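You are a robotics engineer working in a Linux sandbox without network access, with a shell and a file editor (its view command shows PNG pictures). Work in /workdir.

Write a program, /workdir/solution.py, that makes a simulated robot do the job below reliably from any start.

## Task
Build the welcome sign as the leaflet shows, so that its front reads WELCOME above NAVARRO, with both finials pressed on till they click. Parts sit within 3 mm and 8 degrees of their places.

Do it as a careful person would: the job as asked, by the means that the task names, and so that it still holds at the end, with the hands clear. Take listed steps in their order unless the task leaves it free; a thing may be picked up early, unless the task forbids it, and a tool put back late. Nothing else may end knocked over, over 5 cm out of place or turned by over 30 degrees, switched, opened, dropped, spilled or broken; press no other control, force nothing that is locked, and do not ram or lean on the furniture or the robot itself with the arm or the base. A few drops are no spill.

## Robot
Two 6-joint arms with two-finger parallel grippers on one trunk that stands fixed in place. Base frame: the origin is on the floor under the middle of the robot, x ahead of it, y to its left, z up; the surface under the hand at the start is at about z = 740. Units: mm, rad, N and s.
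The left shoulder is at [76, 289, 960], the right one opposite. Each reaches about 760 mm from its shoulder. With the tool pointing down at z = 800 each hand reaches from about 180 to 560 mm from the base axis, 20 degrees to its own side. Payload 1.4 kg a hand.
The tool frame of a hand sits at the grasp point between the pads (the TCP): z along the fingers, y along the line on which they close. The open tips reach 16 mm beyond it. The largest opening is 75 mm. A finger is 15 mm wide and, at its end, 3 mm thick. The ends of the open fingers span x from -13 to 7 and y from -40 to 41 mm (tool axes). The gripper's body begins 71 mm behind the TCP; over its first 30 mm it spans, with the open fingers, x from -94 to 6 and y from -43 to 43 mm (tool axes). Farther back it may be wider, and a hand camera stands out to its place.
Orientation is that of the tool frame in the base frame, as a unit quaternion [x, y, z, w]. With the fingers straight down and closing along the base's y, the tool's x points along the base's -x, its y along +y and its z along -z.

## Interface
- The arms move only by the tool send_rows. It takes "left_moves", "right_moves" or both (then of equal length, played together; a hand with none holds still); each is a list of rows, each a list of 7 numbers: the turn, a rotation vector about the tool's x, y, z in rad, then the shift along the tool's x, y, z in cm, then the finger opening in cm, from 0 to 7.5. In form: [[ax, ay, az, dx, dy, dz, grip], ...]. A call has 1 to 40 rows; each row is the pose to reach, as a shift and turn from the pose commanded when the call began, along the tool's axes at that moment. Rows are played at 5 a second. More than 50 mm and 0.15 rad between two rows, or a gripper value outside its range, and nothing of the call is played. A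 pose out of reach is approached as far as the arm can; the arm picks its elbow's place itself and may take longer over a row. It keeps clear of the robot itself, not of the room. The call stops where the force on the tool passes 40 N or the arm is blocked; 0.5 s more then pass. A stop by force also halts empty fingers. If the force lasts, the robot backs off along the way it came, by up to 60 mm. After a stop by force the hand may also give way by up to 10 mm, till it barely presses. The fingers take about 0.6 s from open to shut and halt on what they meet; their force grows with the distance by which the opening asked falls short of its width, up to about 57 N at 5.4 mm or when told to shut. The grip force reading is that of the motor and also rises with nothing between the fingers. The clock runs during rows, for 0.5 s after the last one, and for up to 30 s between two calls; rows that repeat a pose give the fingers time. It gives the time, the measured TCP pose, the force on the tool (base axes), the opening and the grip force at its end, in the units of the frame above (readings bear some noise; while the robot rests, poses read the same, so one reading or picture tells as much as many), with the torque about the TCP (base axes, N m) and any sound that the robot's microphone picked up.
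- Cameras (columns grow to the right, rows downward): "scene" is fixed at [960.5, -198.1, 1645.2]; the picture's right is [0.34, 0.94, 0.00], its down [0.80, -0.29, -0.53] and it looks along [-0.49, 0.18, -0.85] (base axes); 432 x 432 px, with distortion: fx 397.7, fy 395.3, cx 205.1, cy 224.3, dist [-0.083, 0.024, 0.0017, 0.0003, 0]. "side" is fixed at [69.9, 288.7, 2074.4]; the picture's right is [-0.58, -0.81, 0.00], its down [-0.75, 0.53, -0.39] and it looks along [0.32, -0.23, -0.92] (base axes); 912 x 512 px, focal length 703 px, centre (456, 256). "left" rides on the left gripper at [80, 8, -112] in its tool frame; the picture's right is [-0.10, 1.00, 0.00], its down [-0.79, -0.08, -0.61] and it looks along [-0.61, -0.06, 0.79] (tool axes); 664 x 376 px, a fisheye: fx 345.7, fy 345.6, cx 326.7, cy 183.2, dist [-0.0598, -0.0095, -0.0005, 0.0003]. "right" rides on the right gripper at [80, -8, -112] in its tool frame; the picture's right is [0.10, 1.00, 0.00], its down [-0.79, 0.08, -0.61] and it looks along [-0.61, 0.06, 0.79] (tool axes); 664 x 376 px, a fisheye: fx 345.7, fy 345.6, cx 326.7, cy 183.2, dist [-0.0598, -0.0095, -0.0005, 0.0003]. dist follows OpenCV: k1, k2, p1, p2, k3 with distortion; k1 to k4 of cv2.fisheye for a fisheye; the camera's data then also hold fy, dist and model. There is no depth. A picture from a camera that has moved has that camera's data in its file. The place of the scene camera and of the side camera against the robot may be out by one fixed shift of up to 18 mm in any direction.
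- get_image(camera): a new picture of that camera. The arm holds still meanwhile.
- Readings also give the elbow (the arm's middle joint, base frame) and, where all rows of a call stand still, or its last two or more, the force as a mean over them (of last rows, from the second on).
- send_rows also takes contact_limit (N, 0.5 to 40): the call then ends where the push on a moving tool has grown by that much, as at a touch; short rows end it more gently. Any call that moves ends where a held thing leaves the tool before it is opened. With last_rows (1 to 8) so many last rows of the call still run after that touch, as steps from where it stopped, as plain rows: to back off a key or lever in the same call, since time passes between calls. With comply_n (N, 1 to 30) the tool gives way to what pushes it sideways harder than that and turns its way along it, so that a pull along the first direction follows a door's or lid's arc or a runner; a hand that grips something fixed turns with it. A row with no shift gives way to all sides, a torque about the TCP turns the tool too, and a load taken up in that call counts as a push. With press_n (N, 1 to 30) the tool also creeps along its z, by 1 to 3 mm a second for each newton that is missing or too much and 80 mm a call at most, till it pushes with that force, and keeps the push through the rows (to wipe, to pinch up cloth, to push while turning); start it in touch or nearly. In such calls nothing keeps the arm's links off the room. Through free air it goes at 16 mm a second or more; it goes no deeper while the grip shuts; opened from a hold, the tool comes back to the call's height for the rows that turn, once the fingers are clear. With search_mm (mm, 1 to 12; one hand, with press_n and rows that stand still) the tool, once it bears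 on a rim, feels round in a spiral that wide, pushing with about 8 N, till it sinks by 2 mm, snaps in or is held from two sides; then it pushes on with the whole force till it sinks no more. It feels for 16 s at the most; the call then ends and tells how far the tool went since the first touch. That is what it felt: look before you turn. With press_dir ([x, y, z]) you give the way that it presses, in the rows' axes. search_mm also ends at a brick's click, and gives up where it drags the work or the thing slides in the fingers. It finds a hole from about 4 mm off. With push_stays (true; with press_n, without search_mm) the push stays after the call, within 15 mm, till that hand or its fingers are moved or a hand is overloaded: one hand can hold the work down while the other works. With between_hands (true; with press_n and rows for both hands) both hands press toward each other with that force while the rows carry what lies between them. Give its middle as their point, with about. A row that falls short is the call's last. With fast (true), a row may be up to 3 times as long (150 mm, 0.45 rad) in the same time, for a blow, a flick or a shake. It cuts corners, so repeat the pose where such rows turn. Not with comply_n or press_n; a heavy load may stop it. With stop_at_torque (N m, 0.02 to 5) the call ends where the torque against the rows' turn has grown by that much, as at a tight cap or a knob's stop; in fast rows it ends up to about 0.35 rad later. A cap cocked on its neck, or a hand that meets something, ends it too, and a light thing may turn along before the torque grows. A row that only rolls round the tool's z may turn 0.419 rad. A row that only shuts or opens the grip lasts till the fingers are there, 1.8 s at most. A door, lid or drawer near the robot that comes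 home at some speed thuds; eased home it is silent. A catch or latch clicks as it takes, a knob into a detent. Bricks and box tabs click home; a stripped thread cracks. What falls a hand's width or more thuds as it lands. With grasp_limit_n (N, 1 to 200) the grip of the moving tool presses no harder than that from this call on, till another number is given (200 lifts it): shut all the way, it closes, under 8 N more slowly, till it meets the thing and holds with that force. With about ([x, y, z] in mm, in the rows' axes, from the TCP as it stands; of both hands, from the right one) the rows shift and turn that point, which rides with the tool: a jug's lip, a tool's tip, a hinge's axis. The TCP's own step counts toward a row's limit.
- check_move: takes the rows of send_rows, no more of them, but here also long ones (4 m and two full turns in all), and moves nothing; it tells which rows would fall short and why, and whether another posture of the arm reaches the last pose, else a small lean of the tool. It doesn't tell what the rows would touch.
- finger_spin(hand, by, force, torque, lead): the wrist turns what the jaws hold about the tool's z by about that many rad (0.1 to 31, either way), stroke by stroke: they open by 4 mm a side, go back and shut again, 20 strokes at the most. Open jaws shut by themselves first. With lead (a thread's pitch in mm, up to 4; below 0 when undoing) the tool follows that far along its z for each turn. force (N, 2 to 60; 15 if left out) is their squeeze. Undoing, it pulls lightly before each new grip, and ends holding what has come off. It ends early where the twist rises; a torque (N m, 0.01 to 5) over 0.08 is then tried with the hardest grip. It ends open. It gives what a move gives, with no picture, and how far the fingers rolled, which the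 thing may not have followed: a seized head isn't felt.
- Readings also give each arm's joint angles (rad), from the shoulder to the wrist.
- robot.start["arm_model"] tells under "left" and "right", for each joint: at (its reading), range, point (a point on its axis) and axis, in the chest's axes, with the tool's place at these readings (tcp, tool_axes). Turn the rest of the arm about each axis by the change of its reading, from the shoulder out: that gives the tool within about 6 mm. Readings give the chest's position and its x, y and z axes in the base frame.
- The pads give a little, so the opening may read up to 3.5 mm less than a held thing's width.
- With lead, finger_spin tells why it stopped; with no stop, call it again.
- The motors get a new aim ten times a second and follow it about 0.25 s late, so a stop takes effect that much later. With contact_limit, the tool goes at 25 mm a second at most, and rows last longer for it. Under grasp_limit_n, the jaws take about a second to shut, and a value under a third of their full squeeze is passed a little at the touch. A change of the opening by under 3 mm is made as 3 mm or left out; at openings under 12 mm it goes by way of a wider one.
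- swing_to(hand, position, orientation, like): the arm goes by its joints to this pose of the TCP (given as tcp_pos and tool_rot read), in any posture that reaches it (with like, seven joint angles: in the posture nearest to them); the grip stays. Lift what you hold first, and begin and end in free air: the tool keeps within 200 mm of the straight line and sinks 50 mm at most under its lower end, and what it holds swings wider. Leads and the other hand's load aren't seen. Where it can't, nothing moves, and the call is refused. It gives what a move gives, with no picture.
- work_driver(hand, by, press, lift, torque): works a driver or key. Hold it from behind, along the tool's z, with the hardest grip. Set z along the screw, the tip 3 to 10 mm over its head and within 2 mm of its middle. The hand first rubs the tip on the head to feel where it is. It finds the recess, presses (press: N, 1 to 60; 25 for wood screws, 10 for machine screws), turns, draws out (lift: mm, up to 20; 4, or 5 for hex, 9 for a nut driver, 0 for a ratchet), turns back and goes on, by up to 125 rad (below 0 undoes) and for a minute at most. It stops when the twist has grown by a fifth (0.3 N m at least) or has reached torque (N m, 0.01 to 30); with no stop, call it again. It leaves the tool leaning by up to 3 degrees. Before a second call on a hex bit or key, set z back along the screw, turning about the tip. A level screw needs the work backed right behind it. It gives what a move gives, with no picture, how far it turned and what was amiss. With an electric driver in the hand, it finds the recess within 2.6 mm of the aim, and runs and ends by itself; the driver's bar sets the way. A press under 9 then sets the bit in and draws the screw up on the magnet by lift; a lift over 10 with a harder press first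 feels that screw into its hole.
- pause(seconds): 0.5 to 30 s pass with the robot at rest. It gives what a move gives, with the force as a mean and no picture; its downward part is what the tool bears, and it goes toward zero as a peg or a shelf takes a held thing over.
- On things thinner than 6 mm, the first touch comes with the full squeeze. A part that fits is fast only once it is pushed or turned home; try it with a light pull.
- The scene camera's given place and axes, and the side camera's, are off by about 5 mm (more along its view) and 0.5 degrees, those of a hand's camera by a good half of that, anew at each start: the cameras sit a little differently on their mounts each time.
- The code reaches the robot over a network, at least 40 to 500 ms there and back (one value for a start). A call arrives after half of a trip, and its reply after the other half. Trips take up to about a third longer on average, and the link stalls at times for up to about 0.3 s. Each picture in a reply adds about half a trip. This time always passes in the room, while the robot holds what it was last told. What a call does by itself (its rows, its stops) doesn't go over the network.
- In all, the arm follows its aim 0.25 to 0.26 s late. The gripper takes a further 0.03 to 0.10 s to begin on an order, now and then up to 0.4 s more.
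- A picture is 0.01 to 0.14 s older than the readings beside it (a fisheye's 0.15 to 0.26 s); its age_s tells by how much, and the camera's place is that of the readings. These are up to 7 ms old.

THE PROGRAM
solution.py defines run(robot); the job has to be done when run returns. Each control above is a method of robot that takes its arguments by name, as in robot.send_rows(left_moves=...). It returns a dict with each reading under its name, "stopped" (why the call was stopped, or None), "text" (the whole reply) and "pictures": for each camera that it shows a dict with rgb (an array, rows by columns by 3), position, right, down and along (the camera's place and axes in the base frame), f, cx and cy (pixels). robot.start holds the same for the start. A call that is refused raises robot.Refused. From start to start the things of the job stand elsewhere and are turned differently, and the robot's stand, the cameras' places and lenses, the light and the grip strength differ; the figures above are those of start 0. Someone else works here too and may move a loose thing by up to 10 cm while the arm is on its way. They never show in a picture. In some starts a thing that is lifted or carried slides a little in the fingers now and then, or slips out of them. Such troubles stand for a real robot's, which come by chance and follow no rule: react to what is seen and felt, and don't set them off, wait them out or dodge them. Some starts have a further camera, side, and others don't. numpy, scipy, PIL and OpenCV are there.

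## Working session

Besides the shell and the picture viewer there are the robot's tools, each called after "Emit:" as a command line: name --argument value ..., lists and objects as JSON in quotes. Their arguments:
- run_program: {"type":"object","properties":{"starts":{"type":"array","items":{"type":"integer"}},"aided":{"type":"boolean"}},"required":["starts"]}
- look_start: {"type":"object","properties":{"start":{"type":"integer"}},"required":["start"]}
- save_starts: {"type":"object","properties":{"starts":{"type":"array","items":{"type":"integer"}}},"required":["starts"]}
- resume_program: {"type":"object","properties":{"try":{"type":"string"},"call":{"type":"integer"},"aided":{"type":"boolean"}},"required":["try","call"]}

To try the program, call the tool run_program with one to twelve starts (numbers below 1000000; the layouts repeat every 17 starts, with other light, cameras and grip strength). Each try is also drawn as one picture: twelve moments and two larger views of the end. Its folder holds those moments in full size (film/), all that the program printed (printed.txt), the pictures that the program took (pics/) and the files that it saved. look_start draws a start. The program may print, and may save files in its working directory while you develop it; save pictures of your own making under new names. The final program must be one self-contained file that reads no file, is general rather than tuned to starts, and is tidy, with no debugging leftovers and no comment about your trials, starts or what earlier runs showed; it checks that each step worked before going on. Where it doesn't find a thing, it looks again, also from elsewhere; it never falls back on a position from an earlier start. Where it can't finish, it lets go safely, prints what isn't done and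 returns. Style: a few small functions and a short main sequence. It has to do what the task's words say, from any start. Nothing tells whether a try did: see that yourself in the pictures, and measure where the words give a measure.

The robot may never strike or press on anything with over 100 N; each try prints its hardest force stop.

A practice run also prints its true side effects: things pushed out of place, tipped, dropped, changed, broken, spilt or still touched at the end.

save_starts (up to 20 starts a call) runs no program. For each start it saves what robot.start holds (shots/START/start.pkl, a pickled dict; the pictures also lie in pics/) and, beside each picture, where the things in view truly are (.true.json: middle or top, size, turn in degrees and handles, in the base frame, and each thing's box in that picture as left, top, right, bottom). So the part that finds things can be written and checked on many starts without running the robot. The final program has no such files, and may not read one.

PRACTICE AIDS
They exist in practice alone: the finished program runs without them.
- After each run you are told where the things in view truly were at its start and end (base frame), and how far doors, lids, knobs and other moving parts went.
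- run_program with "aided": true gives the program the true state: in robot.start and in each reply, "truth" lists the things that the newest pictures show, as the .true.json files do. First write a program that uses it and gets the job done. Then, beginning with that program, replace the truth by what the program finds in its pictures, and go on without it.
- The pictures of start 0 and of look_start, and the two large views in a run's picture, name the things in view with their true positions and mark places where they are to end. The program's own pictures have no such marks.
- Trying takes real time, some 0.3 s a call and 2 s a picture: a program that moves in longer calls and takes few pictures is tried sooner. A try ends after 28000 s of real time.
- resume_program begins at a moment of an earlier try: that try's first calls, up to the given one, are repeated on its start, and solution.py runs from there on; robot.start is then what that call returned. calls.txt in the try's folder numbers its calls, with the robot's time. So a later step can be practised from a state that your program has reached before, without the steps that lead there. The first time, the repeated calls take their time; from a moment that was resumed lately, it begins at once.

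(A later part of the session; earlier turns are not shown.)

```bash
cd /workdir/dev; cat v.py; cat ../src/20_parts.py | head -120; sed -n '549,600p' ../runs/040_start69/log.txt | cut -c1-160
```

```text
"python3 v.py run n1 n2 ... : montage of logged views"
from harness import *
import sys
run=sys.argv[1]; ns=[int(a) for a in sys.argv[2:]]
al=view_numbers(run)
if len(ns)==2 and ns[1]<0: ns=[n for n in al if n>=ns[0]][:-ns[1]]
mont([show(load_view(run,n)) for n in ns],2 if len(ns)<5 else 3,'/workdir/tmp/a.png',ns,1 if len(ns)<5 else .75)
# ---------------------------------------------------------------- the parts

OUTLINE, CREASE, HOLE = range(3)
COLOURS = WHITE, WOOD, PALE, BRASS, GREEN, BLACK = range(6)
PITCH, SLOT, SLOT_DEPTH, POST_X, ROW_Y = 38.0, (32.8, 16.8), 12.0, 150.0, 34.0
TENON, SHOULDER, POST_TOP, PIN, PIN_END = 15.0, 81.0, 116.0, 4.9, 13.0
BALL, BALL_Z, COLLAR, COLLAR_Z = 12.2, 25.0, 10.8, 12.0
FINGER = ((16, -2, 3), (0, -15, 5.7), (-11, -22, 7.6), (-45, -45, 23), (-72, -70, 36))  # z, back edge's x, thickness


def edge_rows(points, along, inward, kind, colour):
    """Edge samples as rows: point, direction, way into the face beside it, kind, colour of that face."""
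    rows = np.empty((len(points), 11))
    rows[:, :3], rows[:, 3:6], rows[:, 6:9], rows[:, 9], rows[:, 10] = points, along, inward, kind, colour
    return rows


def line(a, b, inward, kind, colour, gap=3.0):
    a, b = np.array(a, float), np.array(b, float)
    length = np.linalg.norm(b - a)
    share = np.linspace(1.5 / length, 1 - 1.5 / length, int(np.clip(length / gap, 3, 45)))
    return edge_rows(a + share[:, None] * (b - a), (b - a) / length, inward, kind, colour)


def circle(count):
    angle = np.arange(count) * 2 * np.pi / count
    return np.c_[np.cos(angle), np.sin(angle), 0 * angle], np.c_[-np.sin(angle), np.cos(angle), 0 * angle]


def skin(centre, half, gap):
    """Points on the surface of a box."""
    grid = np.array(list(itertools.product(*(np.linspace(-1, 1, int(2 * h / gap) + 2) for h in half))))
    return centre + grid[np.abs(grid).max(1) == 1] * half


def outside(beyond):
    """The distance from a solid, given how far points lie beyond its faces along each axis; below 0 within it."""
    return np.linalg.norm(np.maximum(beyond, 0), axis=-1) + np.minimum(beyond.max(-1), 0)


class Box:
    def __init__(self, size, centre, colour):
        self.half, self.centre, self.colour = np.array(size) / 2, np.array(centre, float), colour
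        self.points = skin(self.centre, self.half, 14)

    def distances(self, points):
        return outside(np.abs(points - self.centre) - self.half)

    def edges(self, eye):
        rows = []
        for (i, j), si, sj in itertools.product(((0, 1), (0, 2), (1, 2)), (-1, 1), (-1, 1)):
            one, other, along = np.eye(3)[i] * si, np.eye(3)[j] * sj, np.eye(3)[3 - i - j] * self.half
            middle = self.centre + (one + other) * self.half
            facing = unit(eye - middle) @ np.c_[one, other]
            if facing.max() > 0 and not 0 < facing.min() < 0.08:
                inward = -other if facing[0] > facing[1] else -one
                rows.append(line(middle - along, middle + along, inward, int(facing.min() > 0), self.colour))
        return np.vstack(rows)


class Rod:
    """A cylinder along z."""

    def __init__(self, radius, low, high, colour):
        self.radius, self.colour = radius, colour
        self.half = np.array([0.7 * radius, 0.7 * radius, (high - low) / 2])
        self.centre = np.array([0, 0, (low + high) / 2])
        self.points = np.vstack([circle(8)[0] * radius + [0, 0, z] for z in np.linspace(low, high, 3)])

    def distances(self, points):
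        x, y, z = np.moveaxis(points - self.centre, -1, 0)
        return outside(np.stack([np.hypot(x, y) - self.radius, np.abs(z) - self.half[2]], -1))

    def edges(self, eye):
        eye, up = eye - self.centre, self.half * [0, 0, 1]
        out, along = circle(20)
        near = (unit(eye - out * self.radius) * out).sum(1)
        rows = []
        for end in (-up, up):
            cap_seen = (eye - end) @ end > 0
            keep = (near < -0.2) if cap_seen else (near > 0.2)
            inward = -out[keep] if cap_seen else -unit(end)
            rows.append(edge_rows(self.centre + end + out[keep] * self.radius, along[keep], inward, OUTLINE, self.colour))
        spread = np.arccos(min(self.radius / max(np.hypot(*eye[:2]), 1e-6), 1))
        for angle in np.arctan2(eye[1], eye[0]) + np.array([-spread, spread]):
            rim = np.array([np.cos(angle), np.sin(angle), 0]) * self.radius
            rows.append(line(self.centre + rim - up, self.centre + rim + up, -unit(rim), OUTLINE, self.colour, 2))
        return np.vstack(rows)


class Ball:
    def __init__(self, radius, z, colour):
        self.radius, self.colour = radius, colour
        self.half, self.centre = np.full(3, 0.62 * radius), np.array([0, 0, z])
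        self.points = self.centre + unit(skin(0, np.ones(3), 2)) * radius

    def distances(self, points):
        return np.linalg.norm(points - self.centre, axis=-1) - self.radius

    def edges(self, eye):
        way = unit(eye - self.centre)
        first = unit(np.cross(way, [0.3, 0.5, 0.8]))
        out, along = (v @ np.array([first, np.cross(way, first), way]) for v in circle(48))
        return edge_rows(self.centre + out * self.radius, along, -out, OUTLINE, self.colour)[out[:, 2] > -0.33]


def square_hole(x, y, size):
    corners = np.array([(-1, -1, 0), (1, -1, 0), (1, 1, 0), (-1, 1, 0)]) * [*size, 0] / 2 + [x, y, 0]
    return np.vstack([line(a, b, unit((a + b) / 2 - [x, y, 0]), HOLE, WOOD)
                      for a, b in zip(corners, np.roll(corners, -1, 0))])


def round_hole(x, radius):
    out, along = circle(16)
    return edge_rows(out * radius + [x, 0, 0], along, out, HOLE, WOOD)


class Shape:
    """A part's solids and the holes in its top. x runs along the rows, y to the sign's back, z up.

[747 1634s]    seen letter [ 567.6 -132.3  739.7]/-102.7/0.8 0.59
[747 1634s] found letter [ 567.3 -132.4  739.8]/-102.7/0.5 0.70
[747 1634s] == advance 3
[747 1634s] take letter O right [ 567.3 -132.4  739.8]/-102.7/0.5 lean 45.26 final False
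[749 1648s]    settled [-0.87 -1.04 -2.52] [ 0.05 -0.17 -0.03 -0.11 -0.09  0.13]
[750 1651s]    settled [-0.22  0.85 -0.13] [ 0.   -0.14  0.27 -0.37 -0.17  0.17]
[751 1651s]    sight letter O [-4.2  -0.7  -1.21 -0.04  0.02  0.12] 0.88 65
[752 1654s]    at grip [2.12 0.62 0.95 0.   0.25 0.25]
[753 1656s]    gripped 15.40 [ 2.07  0.82  0.84 -0.19  0.38  0.4 ]
[755 1657s]    sight letter O [ 2.81  0.   -1.91 -0.08 -3.19 -0.09] 0.89 36
[755 1657s]    to [ 588.9 -209.8  739.9]/-96.7/0.0
[757 1660s]    sight letter O [-1.09 -0.3  -0.48 -0.11 -0.55 -0.14] 0.82 44
[758 1663s]    settled [-0.75  0.56  1.14] [ 0.   -0.06  0.22 -0.32  0.06  0.02]
[759 1666s]    sunk 2.22
[760 1669s]    sunk 0.39
[763 1674s] == advance 3
[763 1674s] take letter O right [ 586.2 -211.   739.9]/-96.7/0.0 lean 25.00 final True
[765 1683s]    settled [ 0.64 -0.29  0.17] [ 0.04 -0.44  0.79 -0.65  0.05  0.12]
[766 1683s]    sight letter O [ 3.04  2.56 -1.63  1.36 -0.68 -0.09] 0.94 70
[767 1686s]    at grip [ 1.19 -0.83  2.   -0.08  0.1   0.17]
[768 1688s]    gripped 31.10 [ 0.51 -0.3   1.43 -0.08  0.21  0.17]
[770 1690s]    sight letter O [-0.12 -0.81  0.74 -0.9   0.15 -0.05] 0.83 48
[770 1690s]    reads letter O O 0.63
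[772 1694s]    sight letter O [-0.06  0.15 -0.53 -0.52 -0.06  0.03] 0.73 48
[772 1694s]    sight rail [-3.75  1.64  0.36  0.66 -0.23 -0.39] 0.76 618
[772 1694s]    miss [ 3.64  1.33  7.57 -1.82 -0.04  0.35]
[773 1698s]    settled [1.59 0.46 1.64] [ 0.05 -0.11  0.09 -0.02 -0.01 -0.11]
[774 1698s]    sight letter O [-0.07  0.44 -0.21  0.19  0.04  0.04] 0.85 48
[774 1698s]    sight rail [-0.44 -0.98  0.61  0.52 -0.15 -0.01] 0.71 626
[774 1698s]    miss [ 0.13 -2.62 -1.71 -0.16 -0.14  0.33]
[775 1702s]    settled [ 0.17 -0.95 -1.13] [ 0.07 -0.17  0.1  -0.27 -0.23  0.01]
[776 1702s]    sight letter O [-0.03  0.09 -0.12 -0.12 -0.02  0.04] 0.79 48
[776 1702s]    sight rail [ 1.47  0.08  0.09  0.57 -0.25 -0.19] 0.73 611
[776 1702s]    miss [-2.28 -0.27  1.28 -0.07  0.15 -0.04]
[777 1711s]    seated? [ 0.73 -0.86 -1.42 -0.03 -0.31  0.03]
[781 1716s]    sight rail [-1.48 -1.83  0.04  0.71 -0.24  0.38] 0.79 557
[781 1716s]    sight letter O [ 0.72  0.87 -0.52  0.63  0.13  0.24] 0.98 52
[781 1716s]    sits letter O [ 0.72  0.87 -0.52  0.63  0.13  0.24]
[781 1716s] == advance 2
[781 1716s] take letter M left [622.3 263.8 737.4]/-115.1/1.6 lean 31.54 final True
[784 1728s]    settled [0.29 0.57 0.66] [-0.06  0.05  0.11 -0.2   0.09  0.04]
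[785 1728s]    sight letter M [ 0.65  1.56  0.43  0.2  -0.07 -0.15] 0.86 70
[786 1731s]    at grip [ 1.18 -1.48  0.71 -0.05 -0.13 -0.06]
[787 1733s]    gripped 31.10 [ 1.26 -1.06 -0.14 -0.04  0.1  -0.21]
[789 1735s]    sight letter M [ 0.27 -0.02 -0.28 -2.13 -0.2   0.2 ] 0.90 48
[789 1735s]    reads letter M M 0.40
[791 1742s]    sight letter M [-0.54 -0.76  0.38  0.76  0.17 -0.31] 0.85 47
[791 1742s]    sight rail [-1.34  0.28  1.92  0.28 -0.16  0.45] 0.68 551
[791 1742s]    miss [ 0.91 -3.59  3.75  0.62  0.32 -0.98]
[792 1746s]    settled [0.28 0.09 1.71] [ 0.05  0.13 -0.15  0.05 -0.16  0.13]
[793 1746s]    sight letter M [ 0.27  0.08  0.04  0.1  -0.01 -0.02] 0.79 48
[793 1746s]    sight rail [-0.26 -0.62  1.65  0.33 -0.22 -0.23] 0.71 543
```

```bash
cd /workdir/dev; cat ../src/30_vision.py; cat harness.py
```

```text
# ---------------------------------------------------------------- pictures

def hand_hulls(opening):
    """Convex pieces, as points in the tool frame, that cover the gripper as its own camera sees it."""
    hulls = [list(itertools.product((-94, 9), np.linspace(-62, 62, 9), (-70, -105)))]
    for s in (-1, 1):
        rings = [[(x, s * (opening / 2 + y), z) for x in (back, 7) for y in (0, thick)] for z, back, thick in FINGER]
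        hulls += [a + b for a, b in zip(rings, rings[1:])]
    return [np.array(hull, float) for hull in hulls]


def table_colour(rgb):
    """The colour of the green table in a camera's picture."""
    smooth = cv2.GaussianBlur(rgb.astype(np.float32), (0, 0), 2) + 1
    red, green = smooth[..., 0], smooth[..., 1]
    lit = green > 50
    greenest = np.percentile((red / green)[lit], 15)
    return np.median(smooth[lit & (red / green < greenest + 0.06)], axis=0)


class View:
    """A hand camera's picture, with the camera's pose and maps of the colours in it."""

    def __init__(self, picture, camera, table, mount, opening):
        self.focal = np.array([picture["f"], picture["fy"]])
        self.middle, self.bend = np.array([picture["cx"], picture["cy"]]), np.array(picture["dist"])
        self.camera, self.tool = camera, camera @ inv(mount)
        self.rgb, self.balance = np.ascontiguousarray(picture["rgb"], np.uint8), np.float32([0.81, 1, 0.835] / table)
        red, green, blue = cv2.split(cv2.GaussianBlur(self.rgb * self.balance, (0, 0), 0.8) + 0.06)
        warm, cold = np.log(red / green), np.log(blue / green)
        tint = warm + 0.4 * cold  # from green to red, and much the same in blue shade and in yellow sun
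        brass = ramp(cold, -0.42, -0.55) * ramp(tint, 0.15, 0.07) * ramp(warm, -0.1, 0.0)
        colours = (ramp(tint, -0.195, -0.135) * ramp(tint, 0.13, 0.07) * ramp(cold, -0.3, -0.2),
                   np.maximum(ramp(warm, 0.15, 0.27) * ramp(tint, -0.05, 0.03), ramp(tint, 0.08, 0.15)),
                   ramp(warm, 0.0, 0.08) * ramp(cold, -0.1, -0.2) * ramp(tint, -0.15, -0.08) * ramp(tint, 0.24, 0.16),
                   brass, ramp(tint, -0.135, -0.195) * (1 - brass), ramp(green, 0.75, 0.55))
        self.colours = [np.uint8(255 * colour) for colour in colours]
        self.lens = self.lens_mask()
        self.clear = blank(self.lens, (self.project(apply(self.tool, hull)) for hull in hand_hulls(opening)))
        self.clear = cv2.erode(self.clear, np.ones((3, 3)))

    def lens_mask(self):
        """Where the fisheye's circle holds a picture."""
        inside = np.zeros(self.rgb.shape[:2], np.uint8)
        cv2.circle(inside, tuple(int(c) for c in self.middle), int(0.93 * self.focal[0]), 255, -1)
        inside[:4], inside[-4:], inside[:, :4], inside[:, -4:] = 0, 0, 0, 0
        return inside

    @property
    def eye(self):
        return self.camera[:3, 3]

    def project(self, points):
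        x, y, z = np.moveaxis((points - self.eye) @ self.camera[:3, :3], -1, 0)
        radius = np.hypot(x, y) + 1e-9
        angle = np.minimum(np.arctan2(radius, z), 1.45)
        scale = angle * np.polyval([*self.bend[::-1], 1], angle * angle) / radius
        return np.stack([x * scale, y * scale], -1) * self.focal + self.middle

    def light(self, pixels):
        """The picture at these pixels, balanced so that the table has the same colour in every camera."""
        return sample(self.rgb, pixels, cv2.INTER_CUBIC) * 255 * self.balance

    def shows(self, points):
        """Which of the points lie in the picture and clear of the gripper."""
        return sample(self.clear, self.project(np.reshape(points, (1, -1, 3))))[0] > 0.99

    def pixels_at(self, height):
        """Where the places of the table's map, raised by a height, lie in the picture."""
        coarse = self.project(plane(shift(z=TABLE + height), MAP_X[::2] + CELL / 2, MAP_Y[::2] + CELL / 2))
        return cv2.resize(np.float32(coarse), (len(MAP_X), len(MAP_Y)))


def blank(mask, groups):
    """A copy of a mask, with the convex hull of each group of pixels set to 0."""
    mask = mask.copy()
    for pixels in groups:
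        cv2.fillConvexPoly(mask, cv2.convexHull(np.int32(pixels.round())), 0)
    return mask


def sample(image, pixels, smooth=cv2.INTER_LINEAR):
    """The image's values, from 0 to 1, at pixels given as an array of shape (n, m, 2)."""
    return cv2.remap(image, np.float32(pixels), None, smooth) / np.float32(255)


def plane(M, xs, ys):
    """The grid of points xs by ys in a pose's x-y plane."""
    return apply(M, np.stack([*np.meshgrid(xs, ys), np.zeros((len(ys), len(xs)))], -1))


def cover(view, solid, where, others):
    """How much of a part's solid the view shows in its colour; 1 if the view cannot tell."""
    points = apply(where, solid.centre + 0.65 * (solid.points - solid.centre))
    seen = view.shows(points) & ~blocked(points, view.eye, others)
    if seen.mean() < 0.7 or np.linalg.norm(points[0] - view.eye) > 330:
        return 1.0
    return sample(view.colours[solid.colour], view.project(points[None, seen])).mean()


# ---------------------------------------------------------------- fitting a shape's edges

STEP = 0.5
SWEEPS = np.kron(np.eye(6), np.linspace(-3.5, 3.5, 30)[:, None])


class Scan:
    """How strongly a view shows an edge along the normal of each visible edge sample of a shape."""

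    def __init__(self, view, shape, where, others, reach):
        rows = shape.edges(apply(inv(where), view.eye))
        points = apply(where, rows[:, :3])
        pixels = view.project(points)
        clear = view.lens if isinstance(shape, Fingers) else view.clear
        seen = (sample(clear, pixels[None])[0] > 0.99) & ~blocked(points, view.eye, [Part(shape, where), *others])
        for part in (part for part in others if part.host and shape.holes):
            seen &= (rows[:, 9] != HOLE) | (distances(points, part) > 3)
        rows, self.points, self.pixels = rows[seen], points[seen], pixels[seen]
        self.count = len(rows)
        if not self.count:
            return
        along, inward = (view.project(self.points + 0.1 * rows[:, i:i + 3] @ where[:3, :3].T) - self.pixels for i in (3, 6))
        along = unit(along)
        self.normals = along[:, ::-1] * [1, -1]
        self.normals *= np.where((self.normals * inward).sum(1) > 0, -1, 1)[:, None]
        self.offsets = np.arange(-reach - 3, reach + 3.01, STEP)
        across = self.pixels[:, None] + self.offsets[:, None] * self.normals[:, None]
        profile = sum(view.light(across + k * along[:, None]) for k in (-1, 0, 1)) / 3
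        inside = np.zeros(across.shape[:2], np.float32)
        for colour in np.unique(rows[:, 10]).astype(int):
            inside[rows[:, 10] == colour] = sample(view.colours[colour], across[rows[:, 10] == colour])
        inside = np.maximum(inside, 0.8 * ramp(profile.max(-1), 0.2, 0.1))
        self.lit = profile.max((1, 2)) > 0.25
        drop = profile[:, 4:-8] - profile[:, 8:-4]
        self.slope = np.where(rows[:, 9:10] == HOLE, np.maximum(drop[..., 0], 0), np.linalg.norm(drop, axis=-1))
        fitting = np.maximum(inside[:, :-12], inside[:, 2:-10])
        fitting = np.where(rows[:, 9:10] == CREASE, np.minimum(fitting, inside[:, 10:-2]), fitting)
        level = np.minimum(profile[:, 4:-8].max(-1), profile[:, 8:-4].max(-1))
        self.strength = fitting * self.slope / (self.slope + 0.04 + 0.08 * level)
        self.offsets = self.offsets[6:-6]
        arms = self.points - apply(where, middle_of(shape))
        moves = [np.eye(3)[i] for i in range(3)] + [np.radians(np.cross(np.eye(3)[i], arms)) for i in range(3)]
        self.gain = np.stack([((view.project(self.points + 0.1 * m) - self.pixels) * self.normals).sum(1) * 10
                              for m in moves], 1)

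    def peaks(self):
        """Each sample's best edge: its offset in pixels and its strength."""
        before, at, after = self.slope[:, :-2], self.slope[:, 1:-1], self.slope[:, 2:]
        worth = self.strength[:, 1:-1] * ((at >= before) & (at > after))
        best = (worth * np.exp(-0.7 * (self.offsets[1:-1] / self.offsets[-1]) ** 2)).argmax(1)
        i = np.arange(self.count)
        a, b, c = before[i, best], at[i, best], after[i, best]
        finer = np.clip(0.5 * (a - c) / np.minimum(a - 2 * b + c, -1e-9), -1, 1)
        return self.offsets[best + 1] + finer * STEP, worth[i, best]


def moved(where, shape, step):
    """The pose after a step along and about the base frame's axes through the shape's middle."""
    middle = apply(where, middle_of(shape))
    return shift(*middle) @ nudge(step) @ shift(*-middle) @ where


class Fit:
    """The pose at which a shape's edges lie best on those in the views.

    doubt holds the standard deviations of the guess, along and about the given axes. share tells
    how many of the visible edge samples were met, and count how many there are.
    """

    def __init__(self, views, shape, guess, doubt, others=(), axes=np.eye(3), search=True):
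        self.shape, self.others, self.pose = shape, others, guess
        self.views = views
        self.spread = np.kron(np.eye(2), axes) * np.array(doubt, float)
        self.state, self.share, self.count = np.zeros(6), 0.0, 0
        if search:
            self.search(guess)
        for _ in range(5):
            if self.refine(guess, 3.5) < 0.5:
                break
        self.refine(guess, 2.0)
        if shape is FINIAL and cover(views[0], shape.solids[1], self.pose, others) < 0.45:
            self.share /= 2  # the ball looks the same wherever the collar points

    def scans(self, reach):
        others = [part.along_with(self.shape, self.pose) for part in self.others]
        return [s for s in (Scan(v, self.shape, self.pose, others, reach) for v in self.views) if s.count]

    def search(self, guess):
        """Tries many poses within the doubt, ever closer around the best ones."""
        dice = np.random.default_rng(0)
        for width, reach in ((1.0, 24), (0.4, 10)):
            scans = self.scans(reach)
            if not scans:
                return
            gain = np.vstack([s.gain for s in scans]) @ self.spread
            strength = np.vstack([s.strength for s in scans])
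            telling = (gain @ inv(gain.T @ gain + 10 * np.eye(6)) * gain).sum(1)
            weight = (telling / telling.sum() + 1 / len(gain)) / 2
            tries = dice.normal(size=(700, 6)) * width
            for blur in (3, 2, 1.5, 1):
                soft = np.pad(cv2.GaussianBlur(np.float32(strength), (13, 1), blur), ((0, 0), (1, 1)))
                column = np.clip(np.rint((tries @ gain.T + reach) / STEP).astype(int) + 1, 0, soft.shape[1] - 1)
                worth = soft[np.arange(len(soft)), column] @ weight - 0.004 * ((self.state + tries) ** 2).sum(1)
                best = tries[np.argsort(-worth)[:14]]
                near = np.repeat(best, 22, 0) + dice.normal(size=(308, 6)) * 0.1 * width * blur
                tries = np.vstack([best, near, best[0] + SWEEPS * width])
            self.state = self.state + best[0]
            self.pose = moved(guess, self.shape, self.spread @ self.state)

    def refine(self, guess, reach):
        """Moves the edges onto the nearest ones seen; returns how many pixels they went."""
        scans = self.scans(reach)
        self.count = sum(s.lit.sum() for s in scans)
        if not self.count:
            return 0
        gain = np.vstack([s.gain for s in scans]) @ self.spread
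        offset, strength = np.hstack([s.peaks() for s in scans])
        change = np.zeros(6)
        for width in np.geomspace(reach / 2, reach / 4, 5):
            weight = ramp(strength, 0.15, 0.6) / (1 + ((offset - gain @ change) / width) ** 2) ** 2
            change = np.linalg.solve(gain.T @ (gain * weight[:, None]) + np.eye(6), gain.T @ (weight * offset) - self.state)
        self.state = self.state + change
        self.pose = moved(guess, self.shape, self.spread @ self.state)
        met = (strength > 0.3) & (np.abs(offset - gain @ change) < 0.8)
        self.share = met[np.hstack([s.lit for s in scans])].mean()
        return np.abs(gain @ change).max()

    @property
    def met(self):
        return self.share * self.count

    def good(self, share=0.55, count=25):
        return self.share >= share and self.count >= count
"development wrapper: logging, call counting, saved views"
import sys; sys.path.insert(0,'/workdir/dev')
from dbg import *
import os
class Wrap:
    def __init__(s,robot,n=0): s._r=robot; s.start=robot.start; s.Refused=robot.Refused; s.n=n; s.t=0; s.truth=robot.start.get('truth')
    def __getstate__(s): return {'n':s.n}
    def __getattr__(s,name):
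        if name.startswith('_'): raise AttributeError(name)
        def f(**kw):
            s.n+=1
            try: r=getattr(s._r,name)(**kw)
            except s.Refused as e: print(f'[{s.n}] REFUSED',name,e); raise
            s.t=r.get('t',s.t); s.truth=r.get('truth',s.truth)
            extra={k:v for k,v in r.items() if k not in KNOWN and 'allow a turn' not in k and 'mean force' not in k}
            extra={k:v for k,v in extra.items() if not k.startswith('stop')}
            if r['stopped'] or extra: print(f'[{s.n}] {name} stopped={str(r["stopped"])[:110]} {str(extra)[:170]}')
            return r
        return f
KNOWN={'stopped','text','t','pictures','taken','truth','chest position','chest axes'}|{h+k for h in('left','right') for k in ('_tcp_pos','_tool_rot','_ft_force','_wrist_torque','_gripper_width','_finger_force','_joint angles','_elbow')}
W=None
def fmt(w):
    if isinstance(w,np.ndarray) and w.shape==(4,4): return f'{w[:3,3].round(1)}/{heading(w):.1f}/{tilt(w):.1f}'
    if isinstance(w,(float,np.floating)): return f'{w:.2f}'
    return str(w)
def log(*w): print(f'[{W.n} {W.t:.0f}s]',*map(fmt,w),flush=True)
def setup(robot,n=0):
    global W
    W=Wrap(robot,n); sign.log=log
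    old=Arm.look; os.makedirs('views',exist_ok=True)
    def look(arm):
        v=old(arm); v.n=W.n
        pickle.dump(dict(camera=v.camera,table=arm.table,mount=arm.mount,opening=arm.opening,name=arm.name,read=v.read),open(f'views/{W.n:03d}.pkl','wb')); return v
    Arm.look=look
    return W
def save(name,obj): pickle.dump((W.n,obj),open(f'{name}.pkl','wb')); log('saved',name)
def restore(path,robot):
    n,obj=pickle.load(open(path,'rb')); w=setup(robot,n); return w,obj
import traceback
def checkpoints():
    "saves the scene before each task step as sNNN.pkl (NNN = call number)"
    for name in ('advance',):
        def wrap(f,name=name):
            def g(scene):
                pickle.dump((W.n,scene),open(f's{W.n:04d}.pkl','wb')); log('==',name,len(steps_left(scene)))
                if len(steps_left(scene))<=STOP[0]: raise Stuck('stop for dev')
                return f(scene)
            return g
        setattr(sign,name,wrap(getattr(sign,name)))
STOP=[-1]
def resumed(robot,run,n):
    w,scene=restore(f'/workdir/runs/{run}/s{n:04d}.pkl',robot)
    for a in scene.arms: a.robot=w; a.strain=getattr(a,'strain',0); a.heard=''
    scene.tried=[]; scene.finished=False
    for a in scene.arms: a.width=getattr(a,"width",0)
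    for p in scene.parts: p.pressed=getattr(p,'pressed',getattr(p,'clicked',False))
    checkpoints(); return w,scene
def quiet(f,*a):
    "prints to a file only; the last lines go to the reply"
    import contextlib
    with open('log.txt','w',buffering=1) as out, contextlib.redirect_stdout(out):
        try: f(*a)
        except Stuck as e: print('STUCK',e)
        except Exception: traceback.print_exc(file=out)
    L=open('log.txt').read().splitlines()
    print('\n'.join(l[:150] for l in [l for l in L[:-2] if 'TROUBLE' in l or 'not done' in l][-8:]+L[-2:]))

def drops(plan,seed=0):
    "dev only: lets go of the held part at a random moment of its carry; plan(part, count of lifts) says when"
    rng=np.random.default_rng(seed); old=Arm.play; state={'held':None,'rows':None,'n':0}
    def play(arm,angles):
        if arm.held is not state['held'] and (arm.held or arm is state.get('arm')):
            state.update(held=arm.held,arm=arm,rows=None)
            if arm.held and arm.held.shape is not BASE:
                state['n']+=1; state['rows']=plan(arm.held,state['n'],rng)
        if arm.held and state['rows'] is not None:
            k=state['rows']
            if k>=len(angles): state['rows']-=len(angles)
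            else:
                state['rows']=None; part=arm.held
                if k>1: old(arm,angles[:k-1])
                arm.grip=arm.opening+6; arm.held=None
                old(arm,angles[max(k-1,0):k+2]); log('DEV DROP',part,part.pose)
                arm.grip=0; old(arm,[angles[min(k+1,len(angles)-1)]]*3); arm.held=part; arm.goal=arm.corrected(arm.command,arm.error)
                raise Trouble('dev drop')
        return old(arm,angles)
    Arm.play=play
```

```bash
cd /workdir/dev; python3 v.py 040_start69 484 488 558 590 && cp ../tmp/a.png ../tmp/b.png; python3 v.py 040_start63 448 450 454
```

```text
(no output)
```

View /workdir/tmp/b.png

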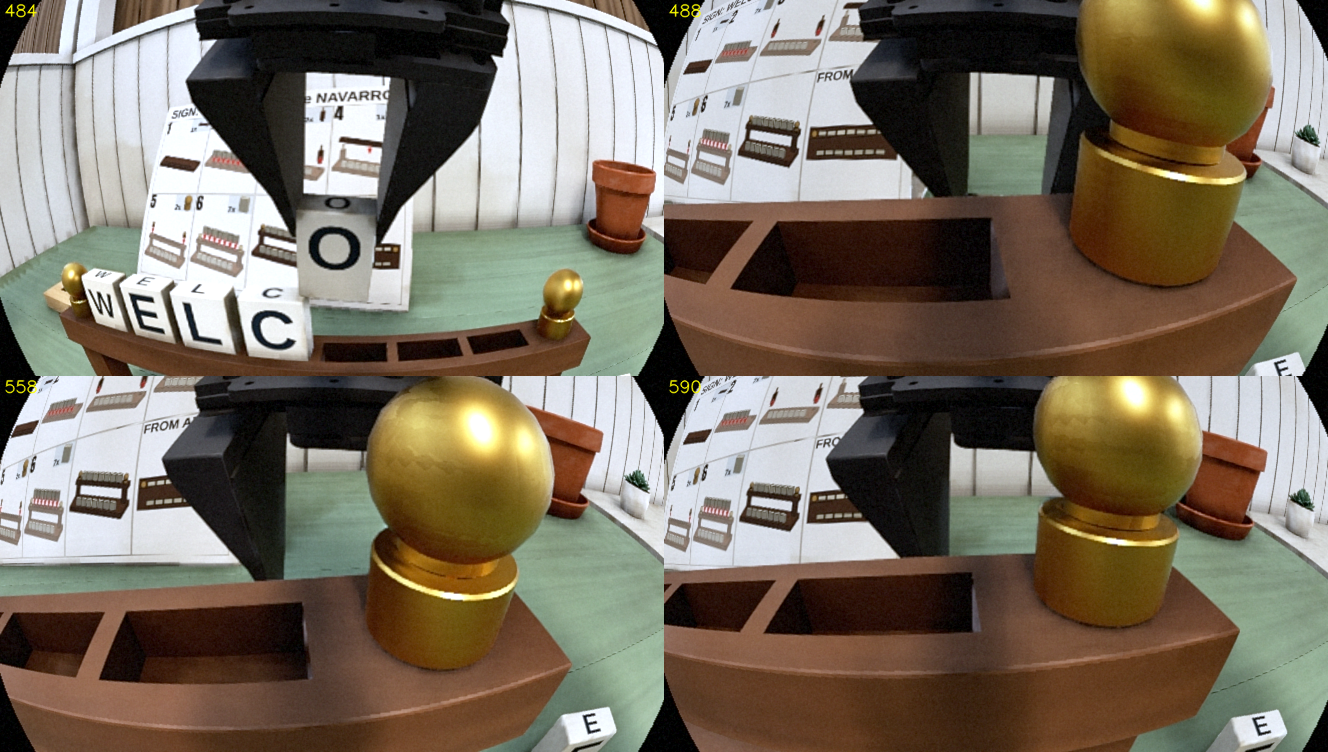

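View /workdir/tmp/a.png

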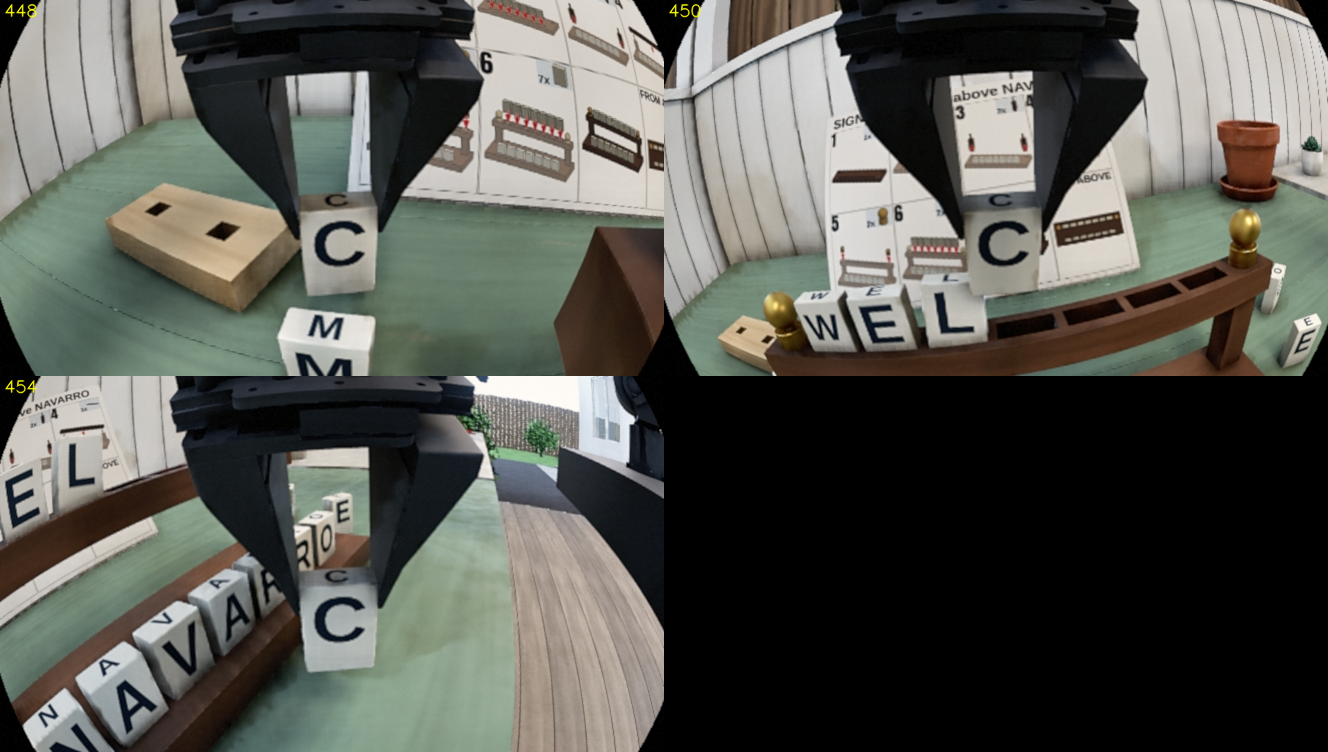

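```bash
cd /workdir/dev; sed -n '100,147p' ../runs/040_start66/log.txt | cut -c1-150; sed -n '152,175p' ../runs/040_start66/log.txt | cut -c1-150;  sed -n '504,540p' ../runs/040_start66/log.txt | cut -c1-150; python3 v.py 040_start66 165 171 508 527
```

```text
[136 278s]    sight letter V [-0.2  -0.44  0.48  1.03 -0.16 -0.16] 0.89 46
[136 278s]    sight base [ 1.13 -0.98  0.6   0.12  0.2  -0.15] 0.86 468
[136 278s]    miss [-1.08 -1.41 -1.97  0.58 -0.17 -0.12]
[137 287s]    seated? [-0.24  0.93 -1.97  0.27 -0.01  0.1 ]
[141 293s]    sight base [-0.81  0.78  0.18  0.16  0.13  0.03] 0.91 493
[141 293s]    sight letter V [ 0.71  0.78  0.03  1.76 -0.15  0.48] 1.00 52
[141 293s]    sits letter V [ 0.71  0.78  0.03  1.76 -0.15  0.48]
[141 293s] == advance 16
[141 293s] take letter A right [ 417.1 -329.2  739.9]/-118.3/0.1 lean 24.88 final True
[144 304s]    settled [0.47 0.31 0.8 ] [-0.06  0.04 -0.08  0.15  0.14 -0.1 ]
[145 304s]    sight letter A [-0.34  3.87 -2.35  0.11 -0.22 -1.66] 0.86 70
[146 308s]    at grip [-0.19 -0.07  0.1  -0.25  0.07 -0.15]
[147 310s]    gripped 31.20 [-0.57 -0.18  0.27 -0.17 -0.1  -0.14]
[149 312s]    sight letter A [-0.52 -0.58 -0.16 -0.16  0.11 -0.01] 0.71 49
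[149 312s]    reads letter A A 0.59
[151 316s]    sight letter A [ 0.17 -0.89 -0.07 -1.22 -0.36  0.18] 0.81 48
[151 316s]    sight base [ 0.99  0.34  0.51  0.2   0.14 -0.21] 0.80 505
[151 316s]    miss [-0.88 -2.96  9.25 -1.68 -0.48  0.61]
[152 320s]    settled [0.08 0.45 0.12] [ 0.03 -0.08 -0.01  0.06 -0.02  0.04]
[153 320s]    sight letter A [-0.02 -0.03 -0.08 -0.28 -0.32  0.1 ] 0.86 49
[153 320s]    sight base [ 0.11 -0.17  0.88  0.15  0.15 -0.07] 0.76 478
[153 320s]    miss [ 0.04 -0.17 -0.64 -0.26 -0.44  0.04]
[154 330s]    seated? [-1.    1.23  3.23  0.32  0.13  0.05]
[157 334s]    sight letter A [-0.    0.12 -0.17 -0.13 -0.21  0.09] 0.84 49
[157 334s]    sight base [-1.12 -0.54  0.76  0.23  0.13  0.19] 0.80 508
[157 334s]    miss [ 0.44  1.28  7.54 -0.57 -0.12 -0.01]
[158 338s]    settled [ 0.37 -0.02 -0.33] [ 0.01 -0.11  0.03 -0.07  0.13 -0.07]
[159 338s]    sight letter A [-0.05  0.1  -0.13 -0.11 -0.18 -0.01] 0.92 50
[159 338s]    sight base [ 0.28 -0.24  0.87  0.2   0.17 -0.05] 0.77 479
[159 338s]    miss [-0.58 -0.49  0.08 -0.25 -0.14  0.07]
[160 347s]    seated? [ 1.91 -1.77  8.56 -0.07 -0.56  0.64]
[163 352s]    sight letter A [ 0.01 -0.03 -0.05 -0.05 -0.02 -0.02] 0.92 50
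[163 352s]    sight base [-0.27  0.23  0.76  0.19  0.17  0.05] 0.75 501
[163 352s]    miss [-0.93  0.78  7.45 -0.2   0.1   0.23]
[164 356s]    settled [ 0.4  -0.92  0.39] [ 0.01 -0.08  0.13 -0.32  0.09 -0.18]
[165 356s]    sight letter A [ 0.   -0.1   0.02 -0.03 -0.02 -0.07] 0.96 49
[165 356s]    sight base [ 0.08 -0.06  0.81  0.18  0.13 -0.04] 0.75 484
[165 356s]    miss [-1.2  -0.36 -0.39  0.02  0.14  0.37]
[166 365s]    seated? [ 4.68  0.73  8.38  0.01 -0.74  0.26]
[169 369s]    sight letter A [ 0.   -0.06  0.03  0.04 -0.04 -0.02] 0.85 48
[169 369s]    sight base [0.01 0.16 0.79 0.17 0.17 0.02] 0.77 498
[169 369s]    miss [-0.41  1.25  7.63 -0.25 -0.06 -0.03]
[170 374s]    settled [0.05 0.38 0.59] [-0.08 -0.12  0.08 -0.14  0.06 -0.  ]
[171 374s]    sight letter A [ 0.04 -0.05  0.    0.   -0.05 -0.05] 0.92 50
[171 374s]    sight base [ 1.23  0.51  0.75  0.19  0.16 -0.18] 0.78 479
[171 374s]    miss [-0.96 -0.97 -0.5  -0.17  0.22  0.11]
[172 383s]    seated? [ 5.66 -1.26  8.61 -0.45 -1.08  0.29]
[173 385s] TROUBLE the letter A does not go into its place
[187 416s] == advance 16
[187 416s] take letter A right [548.1 -20.5 739.9]/-96.3/0.0 lean 30.00 final True
[189 425s]    settled [ 0.55 -0.69 -2.45] [ 0.06 -0.17  0.15 -0.28 -0.14  0.09]
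[190 428s]    settled [-0.65 -0.9  -0.14] [-0.02  0.19 -0.22 -0.08 -0.05 -0.12]
[191 428s]    sight letter A [ 0.38 -0.33  0.29  2.04  0.07  0.06] 0.99 70
[192 432s]    at grip [ 2.43 -0.97  1.65  0.19  0.27 -0.29]
[193 434s]    gripped 31.20 [ 2.75 -0.92  1.2   0.15  0.28 -0.04]
[195 435s]    sight letter A [-0.09  1.04 -0.06 -2.21  0.19  0.2 ] 0.88 48
[195 435s]    reads letter A A 0.53
[197 441s]    sight letter A [ 0.02  0.3  -0.23  0.77 -0.04  0.03] 0.83 48
[197 441s]    sight base [-0.21 -0.13  0.85  0.23  0.21 -0.22] 0.79 475
[197 441s]    miss [-0.45  2.1   9.81  0.43 -0.2   0.21]
[198 446s]    settled [0.11 1.48 2.33] [-0.03  0.02  0.13 -0.26 -0.08 -0.11]
[199 449s]    settled [-0.38  0.76 -0.66] [-0.01 -0.15 -0.06  0.04  0.09 -0.13]
[200 449s]    sight letter A [ 0.   -0.72  0.39 -0.5   0.04  0.01] 0.81 48
[200 449s]    sight base [ 0.49  0.08  0.77  0.19  0.19 -0.02] 0.75 491
[200 449s]    miss [-0.25 -0.56  0.78 -0.57  0.11  0.32]
[201 458s]    seated? [ 0.41 -0.32 -0.98 -0.01  0.3  -0.16]
[205 464s]    sight base [-0.88 -0.96  0.73  0.18  0.07 -0.16] 0.88 491
[205 464s]    sight letter A [ 0.42  0.74 -0.13  1.97  0.08 -0.19] 1.00 52
[205 464s]    sits letter A [ 0.42  0.74 -0.13  1.97  0.08 -0.19]
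[205 464s] == advance 15
[205 464s] take letter R left [462.4 236.1 739.8]/-65.1/0.3 lean 25.32 final True
[208 476s]    settled [-0.82  0.07 -0.24] [ 0.03 -0.09 -0.04 -0.07  0.04  0.07]
[531 1313s] found letter [473.6 175.6 738.9]/-62.3/1.4 0.83
[531 1313s] == advance 2
[531 1313s] take letter M left [473.6 175.6 738.9]/-62.3/1.4 lean 37.15 final False
[533 1327s]    settled [1.65 0.08 0.5 ] [ 0.03 -0.17  0.3  -0.22 -0.   -0.13]
[534 1327s]    sight letter M [ 0.69  0.24 -1.31 -0.27  0.07  0.76] 0.91 65
[535 1331s]    at grip [-0.03 -0.38  0.3  -0.21 -0.14  0.19]
[536 1332s]    gripped 15.10 [ 0.26 -0.65  0.45 -0.21 -0.14  0.19]
[538 1334s]    sight letter M [-3.77 -0.11  2.09 -0.16  5.97 -0.64] 0.95 38
[538 1334s]    to [369.  191.8 739.9]/-36.7/0.0
[540 1338s]    sight letter M [-0.41  0.06  0.41  0.07  0.93 -0.03] 0.81 31
[541 1342s]    settled [-0.32  0.08  0.08] [ 0.1   0.04 -0.16  0.15 -0.12 -0.04]
[542 1345s]    sunk -1.59
[545 1351s] == advance 2
[545 1351s] take letter M right [366.7 192.3 739.9]/-36.7/0.0 lean 25.00 final True
[548 1368s]    settled [-0.83 -1.67 -3.01] [ 0.03 -0.03 -0.17 -0.18 -0.11 -0.07]
[549 1372s]    settled [-0.81 -0.22  2.38] [ 0.03 -0.01  0.18 -0.3  -0.12 -0.12]
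[550 1375s]    settled [ 0.09 -0.12  0.99] [ 0.05 -0.07 -0.08  0.14 -0.06 -0.12]
[551 1375s]    sight letter M [7.53 3.33 2.79 2.08 0.3  0.41] 0.97 70
[552 1379s]    at grip [ 2.17 -1.15  1.87 -0.16  0.19  0.  ]
[553 1381s]    gripped 31.00 [ 1.86 -1.17  1.59 -0.11  0.09 -0.01]
[555 1382s]    sight letter M [-0.01 -0.49  0.77 -1.01 -0.05  0.04] 0.79 48
[555 1382s]    reads letter M M 0.50
[557 1391s]    sight letter M [-0.2   1.96 -2.05 -1.75  0.47  0.23] 0.85 48
[557 1391s]    sight rail [ 0.5   4.22 -0.65  1.1   0.05  0.13] 0.74 634
[557 1391s]    miss [-2.71  0.15 12.53 -2.57  0.66  0.07]
[558 1395s]    settled [ 0.51  0.97 -0.77] [ 0.04 -0.14 -0.1   0.21 -0.13  0.15]
[559 1395s]    sight letter M [ 0.2  -0.1  -0.15 -0.31 -0.05  0.05] 0.88 48
[559 1395s]    sight rail [ 0.2  -2.07 -0.14  1.02  0.02 -0.01] 0.72 647
[559 1395s]    miss [ 1.06 -0.43  0.1  -0.38 -0.12 -0.3 ]
[560 1405s]    seated? [ 0.04 -0.94 -2.08 -0.32 -0.11  0.02]
[564 1411s]    sight rail [-1.62 -2.24 -0.75  0.88 -0.03  0.31] 0.74 584
[564 1411s]    sight letter M [ 0.37 -0.07  0.23  0.7  -0.02 -0.09] 1.00 52
[564 1411s]    sits letter M [ 0.37 -0.07  0.23  0.7  -0.02 -0.09]
[564 1411s] == advance 1
[564 1411s] take letter E right [ 515.9 -368.   739.9]/-74.0/0.1 lean 25.14 final True
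[566 1420s]    settled [-0.37 -1.26  0.08] [ 0.08 -0.05 -0.03 -0.08 -0.07  0.02]
[567 1420s]    sight letter E [-0.19  3.47 -1.34  1.49  0.02 -1.05] 0.94 70
```

View /workdir/tmp/a.png

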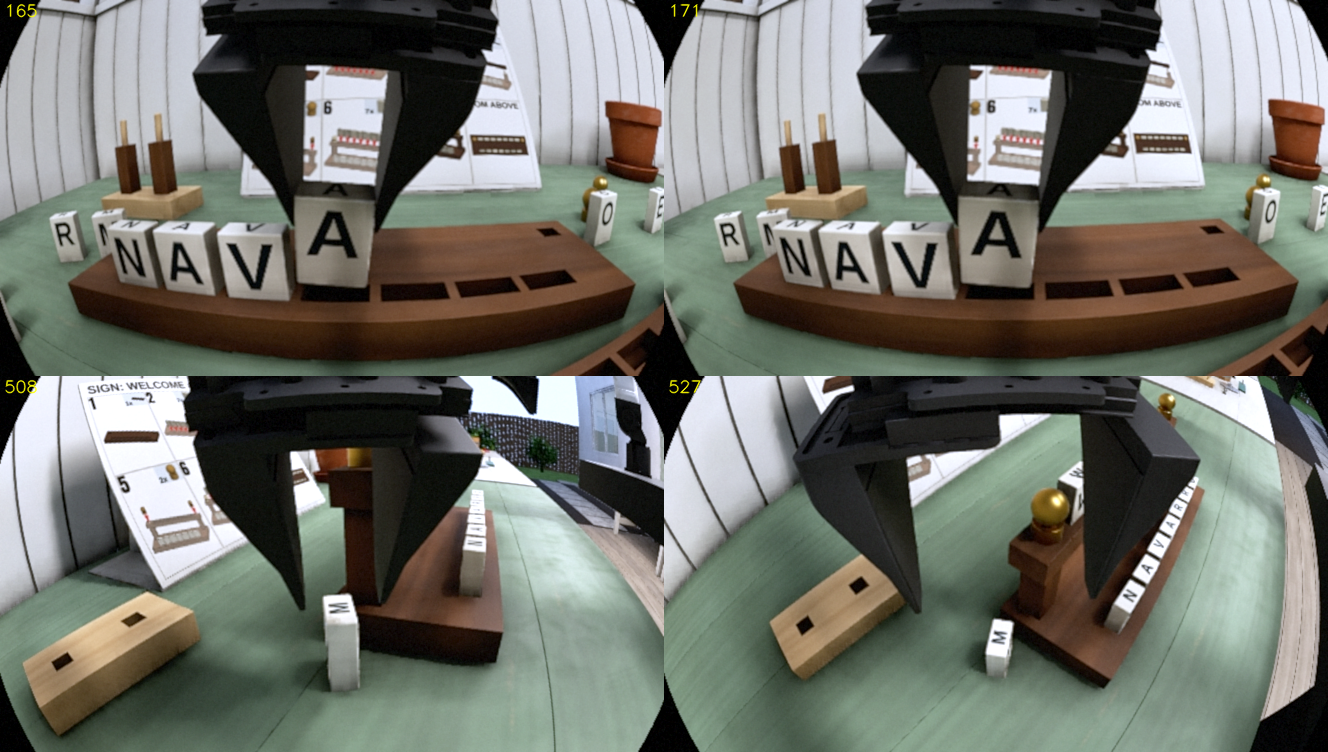

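```bash
cd /workdir/dev; sed -n 120,224p ../src/20_parts.py; cat ed.py; cat t33.py
```

```text
    A picture of the part shows at least the share least of its edges.
    """

    def __init__(self, name, solids, holes=(), symmetry=1, least=0.58):
        self.name, self.solids, self.holes, self.least = name, solids, list(holes), least
        self.points = np.vstack([solid.points for solid in solids])
        self.turns = np.array([turn(z=360 * i / symmetry) for i in range(symmetry)])

    def edges(self, eye):
        return np.vstack([solid.edges(eye) for solid in self.solids] + (self.holes if eye[2] > 0 else []))


class Fingers:
    """The outer edges and the ends of the wide open fingers, in the tool frame."""
    solids = []

    def edges(self, eye):
        rows = []
        for s in (-1, 1):
            end, knee, root = np.array([(6.5, 40.5, 15), (6.7, 45, -11.3), (7.1, 50.8, -26)]) * [1, s, 1]
            rows += [line(end, knee, [0, -s, 0], OUTLINE, BLACK, 1.5), line(knee, root, [0, -s, 0], OUTLINE, BLACK, 1.5),
                     edge_rows(np.tile([6.5, 38.3 * s, 16], (4, 1)), [0, 1, 0], [0, 0, -1], OUTLINE, BLACK)]
        return np.vstack(rows)


BASE = Shape("base", [Box((344, 116, 24), (0, 0, -12), WOOD)],
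             [square_hole(PITCH * i, -ROW_Y, SLOT) for i in range(-3, 4)]
             + [square_hole(x, ROW_Y, (16.4, 16.4)) for x in (-POST_X, POST_X)])
RAIL = Shape("rail", [Box((344, 32, 22), (0, 0, -11), WOOD)],
             [square_hole(PITCH * i, 0, SLOT) for i in range(-3, 4)] + [round_hole(x, 5.5) for x in (-POST_X, POST_X)], 2)
BLOCK = Shape("letter", [Box((31.8, 15.8, 45.8), (0, 0, 23), WHITE)])
POST = Shape("post", [Box((23.7, 23.7, SHOULDER - TENON), (0, 0, (SHOULDER + TENON) / 2), WOOD),
                      Box((15.6, 15.6, TENON), (0, 0, TENON / 2), WOOD), Rod(PIN, SHOULDER, POST_TOP, PALE)], symmetry=4, least=0.6)
FINIAL = Shape("finial", [Ball(BALL, BALL_Z, BRASS), Rod(COLLAR, 0, COLLAR_Z, BRASS)], symmetry=24, least=0.48)
HOLDER = Shape("holder", [Box((140, 70, 24), (0, 0, 12), PALE)])


class Part:
    """A part and where it is: on its own, or against the part or the arm that holds it."""

    def __init__(self, shape, where, scores=None):
        self.shape, self.scores, self.letter, self.pressed, self.support = shape, scores, "", False, 0
        self.put(where)

    def put(self, where, host=None):
        self.host, self.local = host, inv(host.pose) @ where if host else where

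    @property
    def pose(self):
        return self.host.pose @ self.local if self.host else self.local

    @property
    def middle(self):
        return apply(self.pose, middle_of(self.shape))

    def along_with(self, shape, where):
        """The part as it would stand if the one of that shape, in which it may sit, stood at this pose."""
        rider = copy.copy(self)
        if isinstance(self.host, Part):
            rider.host = Part(shape, where) if self.host.shape.name == shape.name else self.host.along_with(shape, where)
        return rider

    def __str__(self):
        return f"{self.shape.name} {self.letter}".strip()


def middle_of(shape):
    return shape.solids[0].centre if shape.solids else np.zeros(3)


def blocked(points, eye, parts):
    """Which of the points are hidden from the eye by these parts."""
    hidden = np.zeros(len(points), bool)
    for part in parts:
        into = inv(part.pose)
        start, way = apply(into, eye), (points - eye) @ into[:3, :3].T + 1e-9
        for solid in part.shape.solids:
            ends = (solid.centre - start + np.array([[[-1]], [[1]]]) * (solid.half - 0.3)) / way
            enter, leave = ends.min(0).max(1), ends.max(0).min(1)
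            hidden |= (enter < leave) & (enter < 1) & (leave > 0)
    return hidden


def distances(points, part):
    """How far each of the points lies outside a part."""
    local = apply(inv(part.pose), points)
    return np.min([solid.distances(local) for solid in part.shape.solids], axis=0)


def together(host, riders):
    """The shape of a part along with others that sit squarely in it."""
    solids = list(host.shape.solids)
    for part in riders:
        for solid in map(copy.copy, part.shape.solids):
            solid.centre = solid.centre + (inv(host.pose) @ part.pose)[:3, 3]
            solids.append(solid)
    holes = [hole for hole in host.shape.holes if all(distances(apply(host.pose, hole[:, :3]), part).min() > 3 for part in riders)]
    return Shape(host.shape.name, solids, holes, least=0.52) if riders else host.shape


def resting(shape, facing=np.eye(4)):
    """The pose of a part that rests on the origin, turned that way."""
    points = apply(facing, shape.points)
    return shift(*-(points.min(0) + points.max(0))[:2] / 2, -points[:, 2].min()) @ facing
def sub(f,a,b,n=1):
    s=open('/workdir/src/'+f).read(); assert s.count(a)>=1,(f,a); assert n==0 or s.count(a)==n,(f,a,s.count(a)); open('/workdir/src/'+f,'w').write(s.replace(a,b))
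def between(f,a,b,new):
    s=open('/workdir/src/'+f).read(); i=s.index(a); j=s.index(b,i) if b else len(s); open('/workdir/src/'+f,'w').write(s[:i]+new+s[j:])
"insertion statistics"
import sys,glob,re,numpy as np
np.set_printoptions(precision=2,suppress=True,linewidth=170)
R={}
for f in sorted(sum((glob.glob(f'/workdir/runs/{r}_*/log.txt') for r in sys.argv[1:]),[])):
    kind=None
    for l in open(f):
        m=re.search(r'take (\w+) .*?(left|right).*lean ([\d.]+)',l)
        if m: kind=m.group(1); who=m.group(2); lean=m.group(3)
        m=re.search(r'miss \[(.*)\]',l)
        if m: miss=np.array(m.group(1).split(),float)
        m=re.search(r'seated\? \[(.*)\]',l)
        if m:
            v=np.array(m.group(1).split(),float); ok=v[2]<(6.5 if kind=='finial' else 4)
            R.setdefault((kind,ok),[]).append(v)
            if not ok: print(f.split('/')[-2],l[:12],kind,who,lean,v[:4],'miss',miss[:4])
for k,v in sorted(R.items()): v=np.array(v); print(k,len(v),v.mean(0),v.std(0))
```

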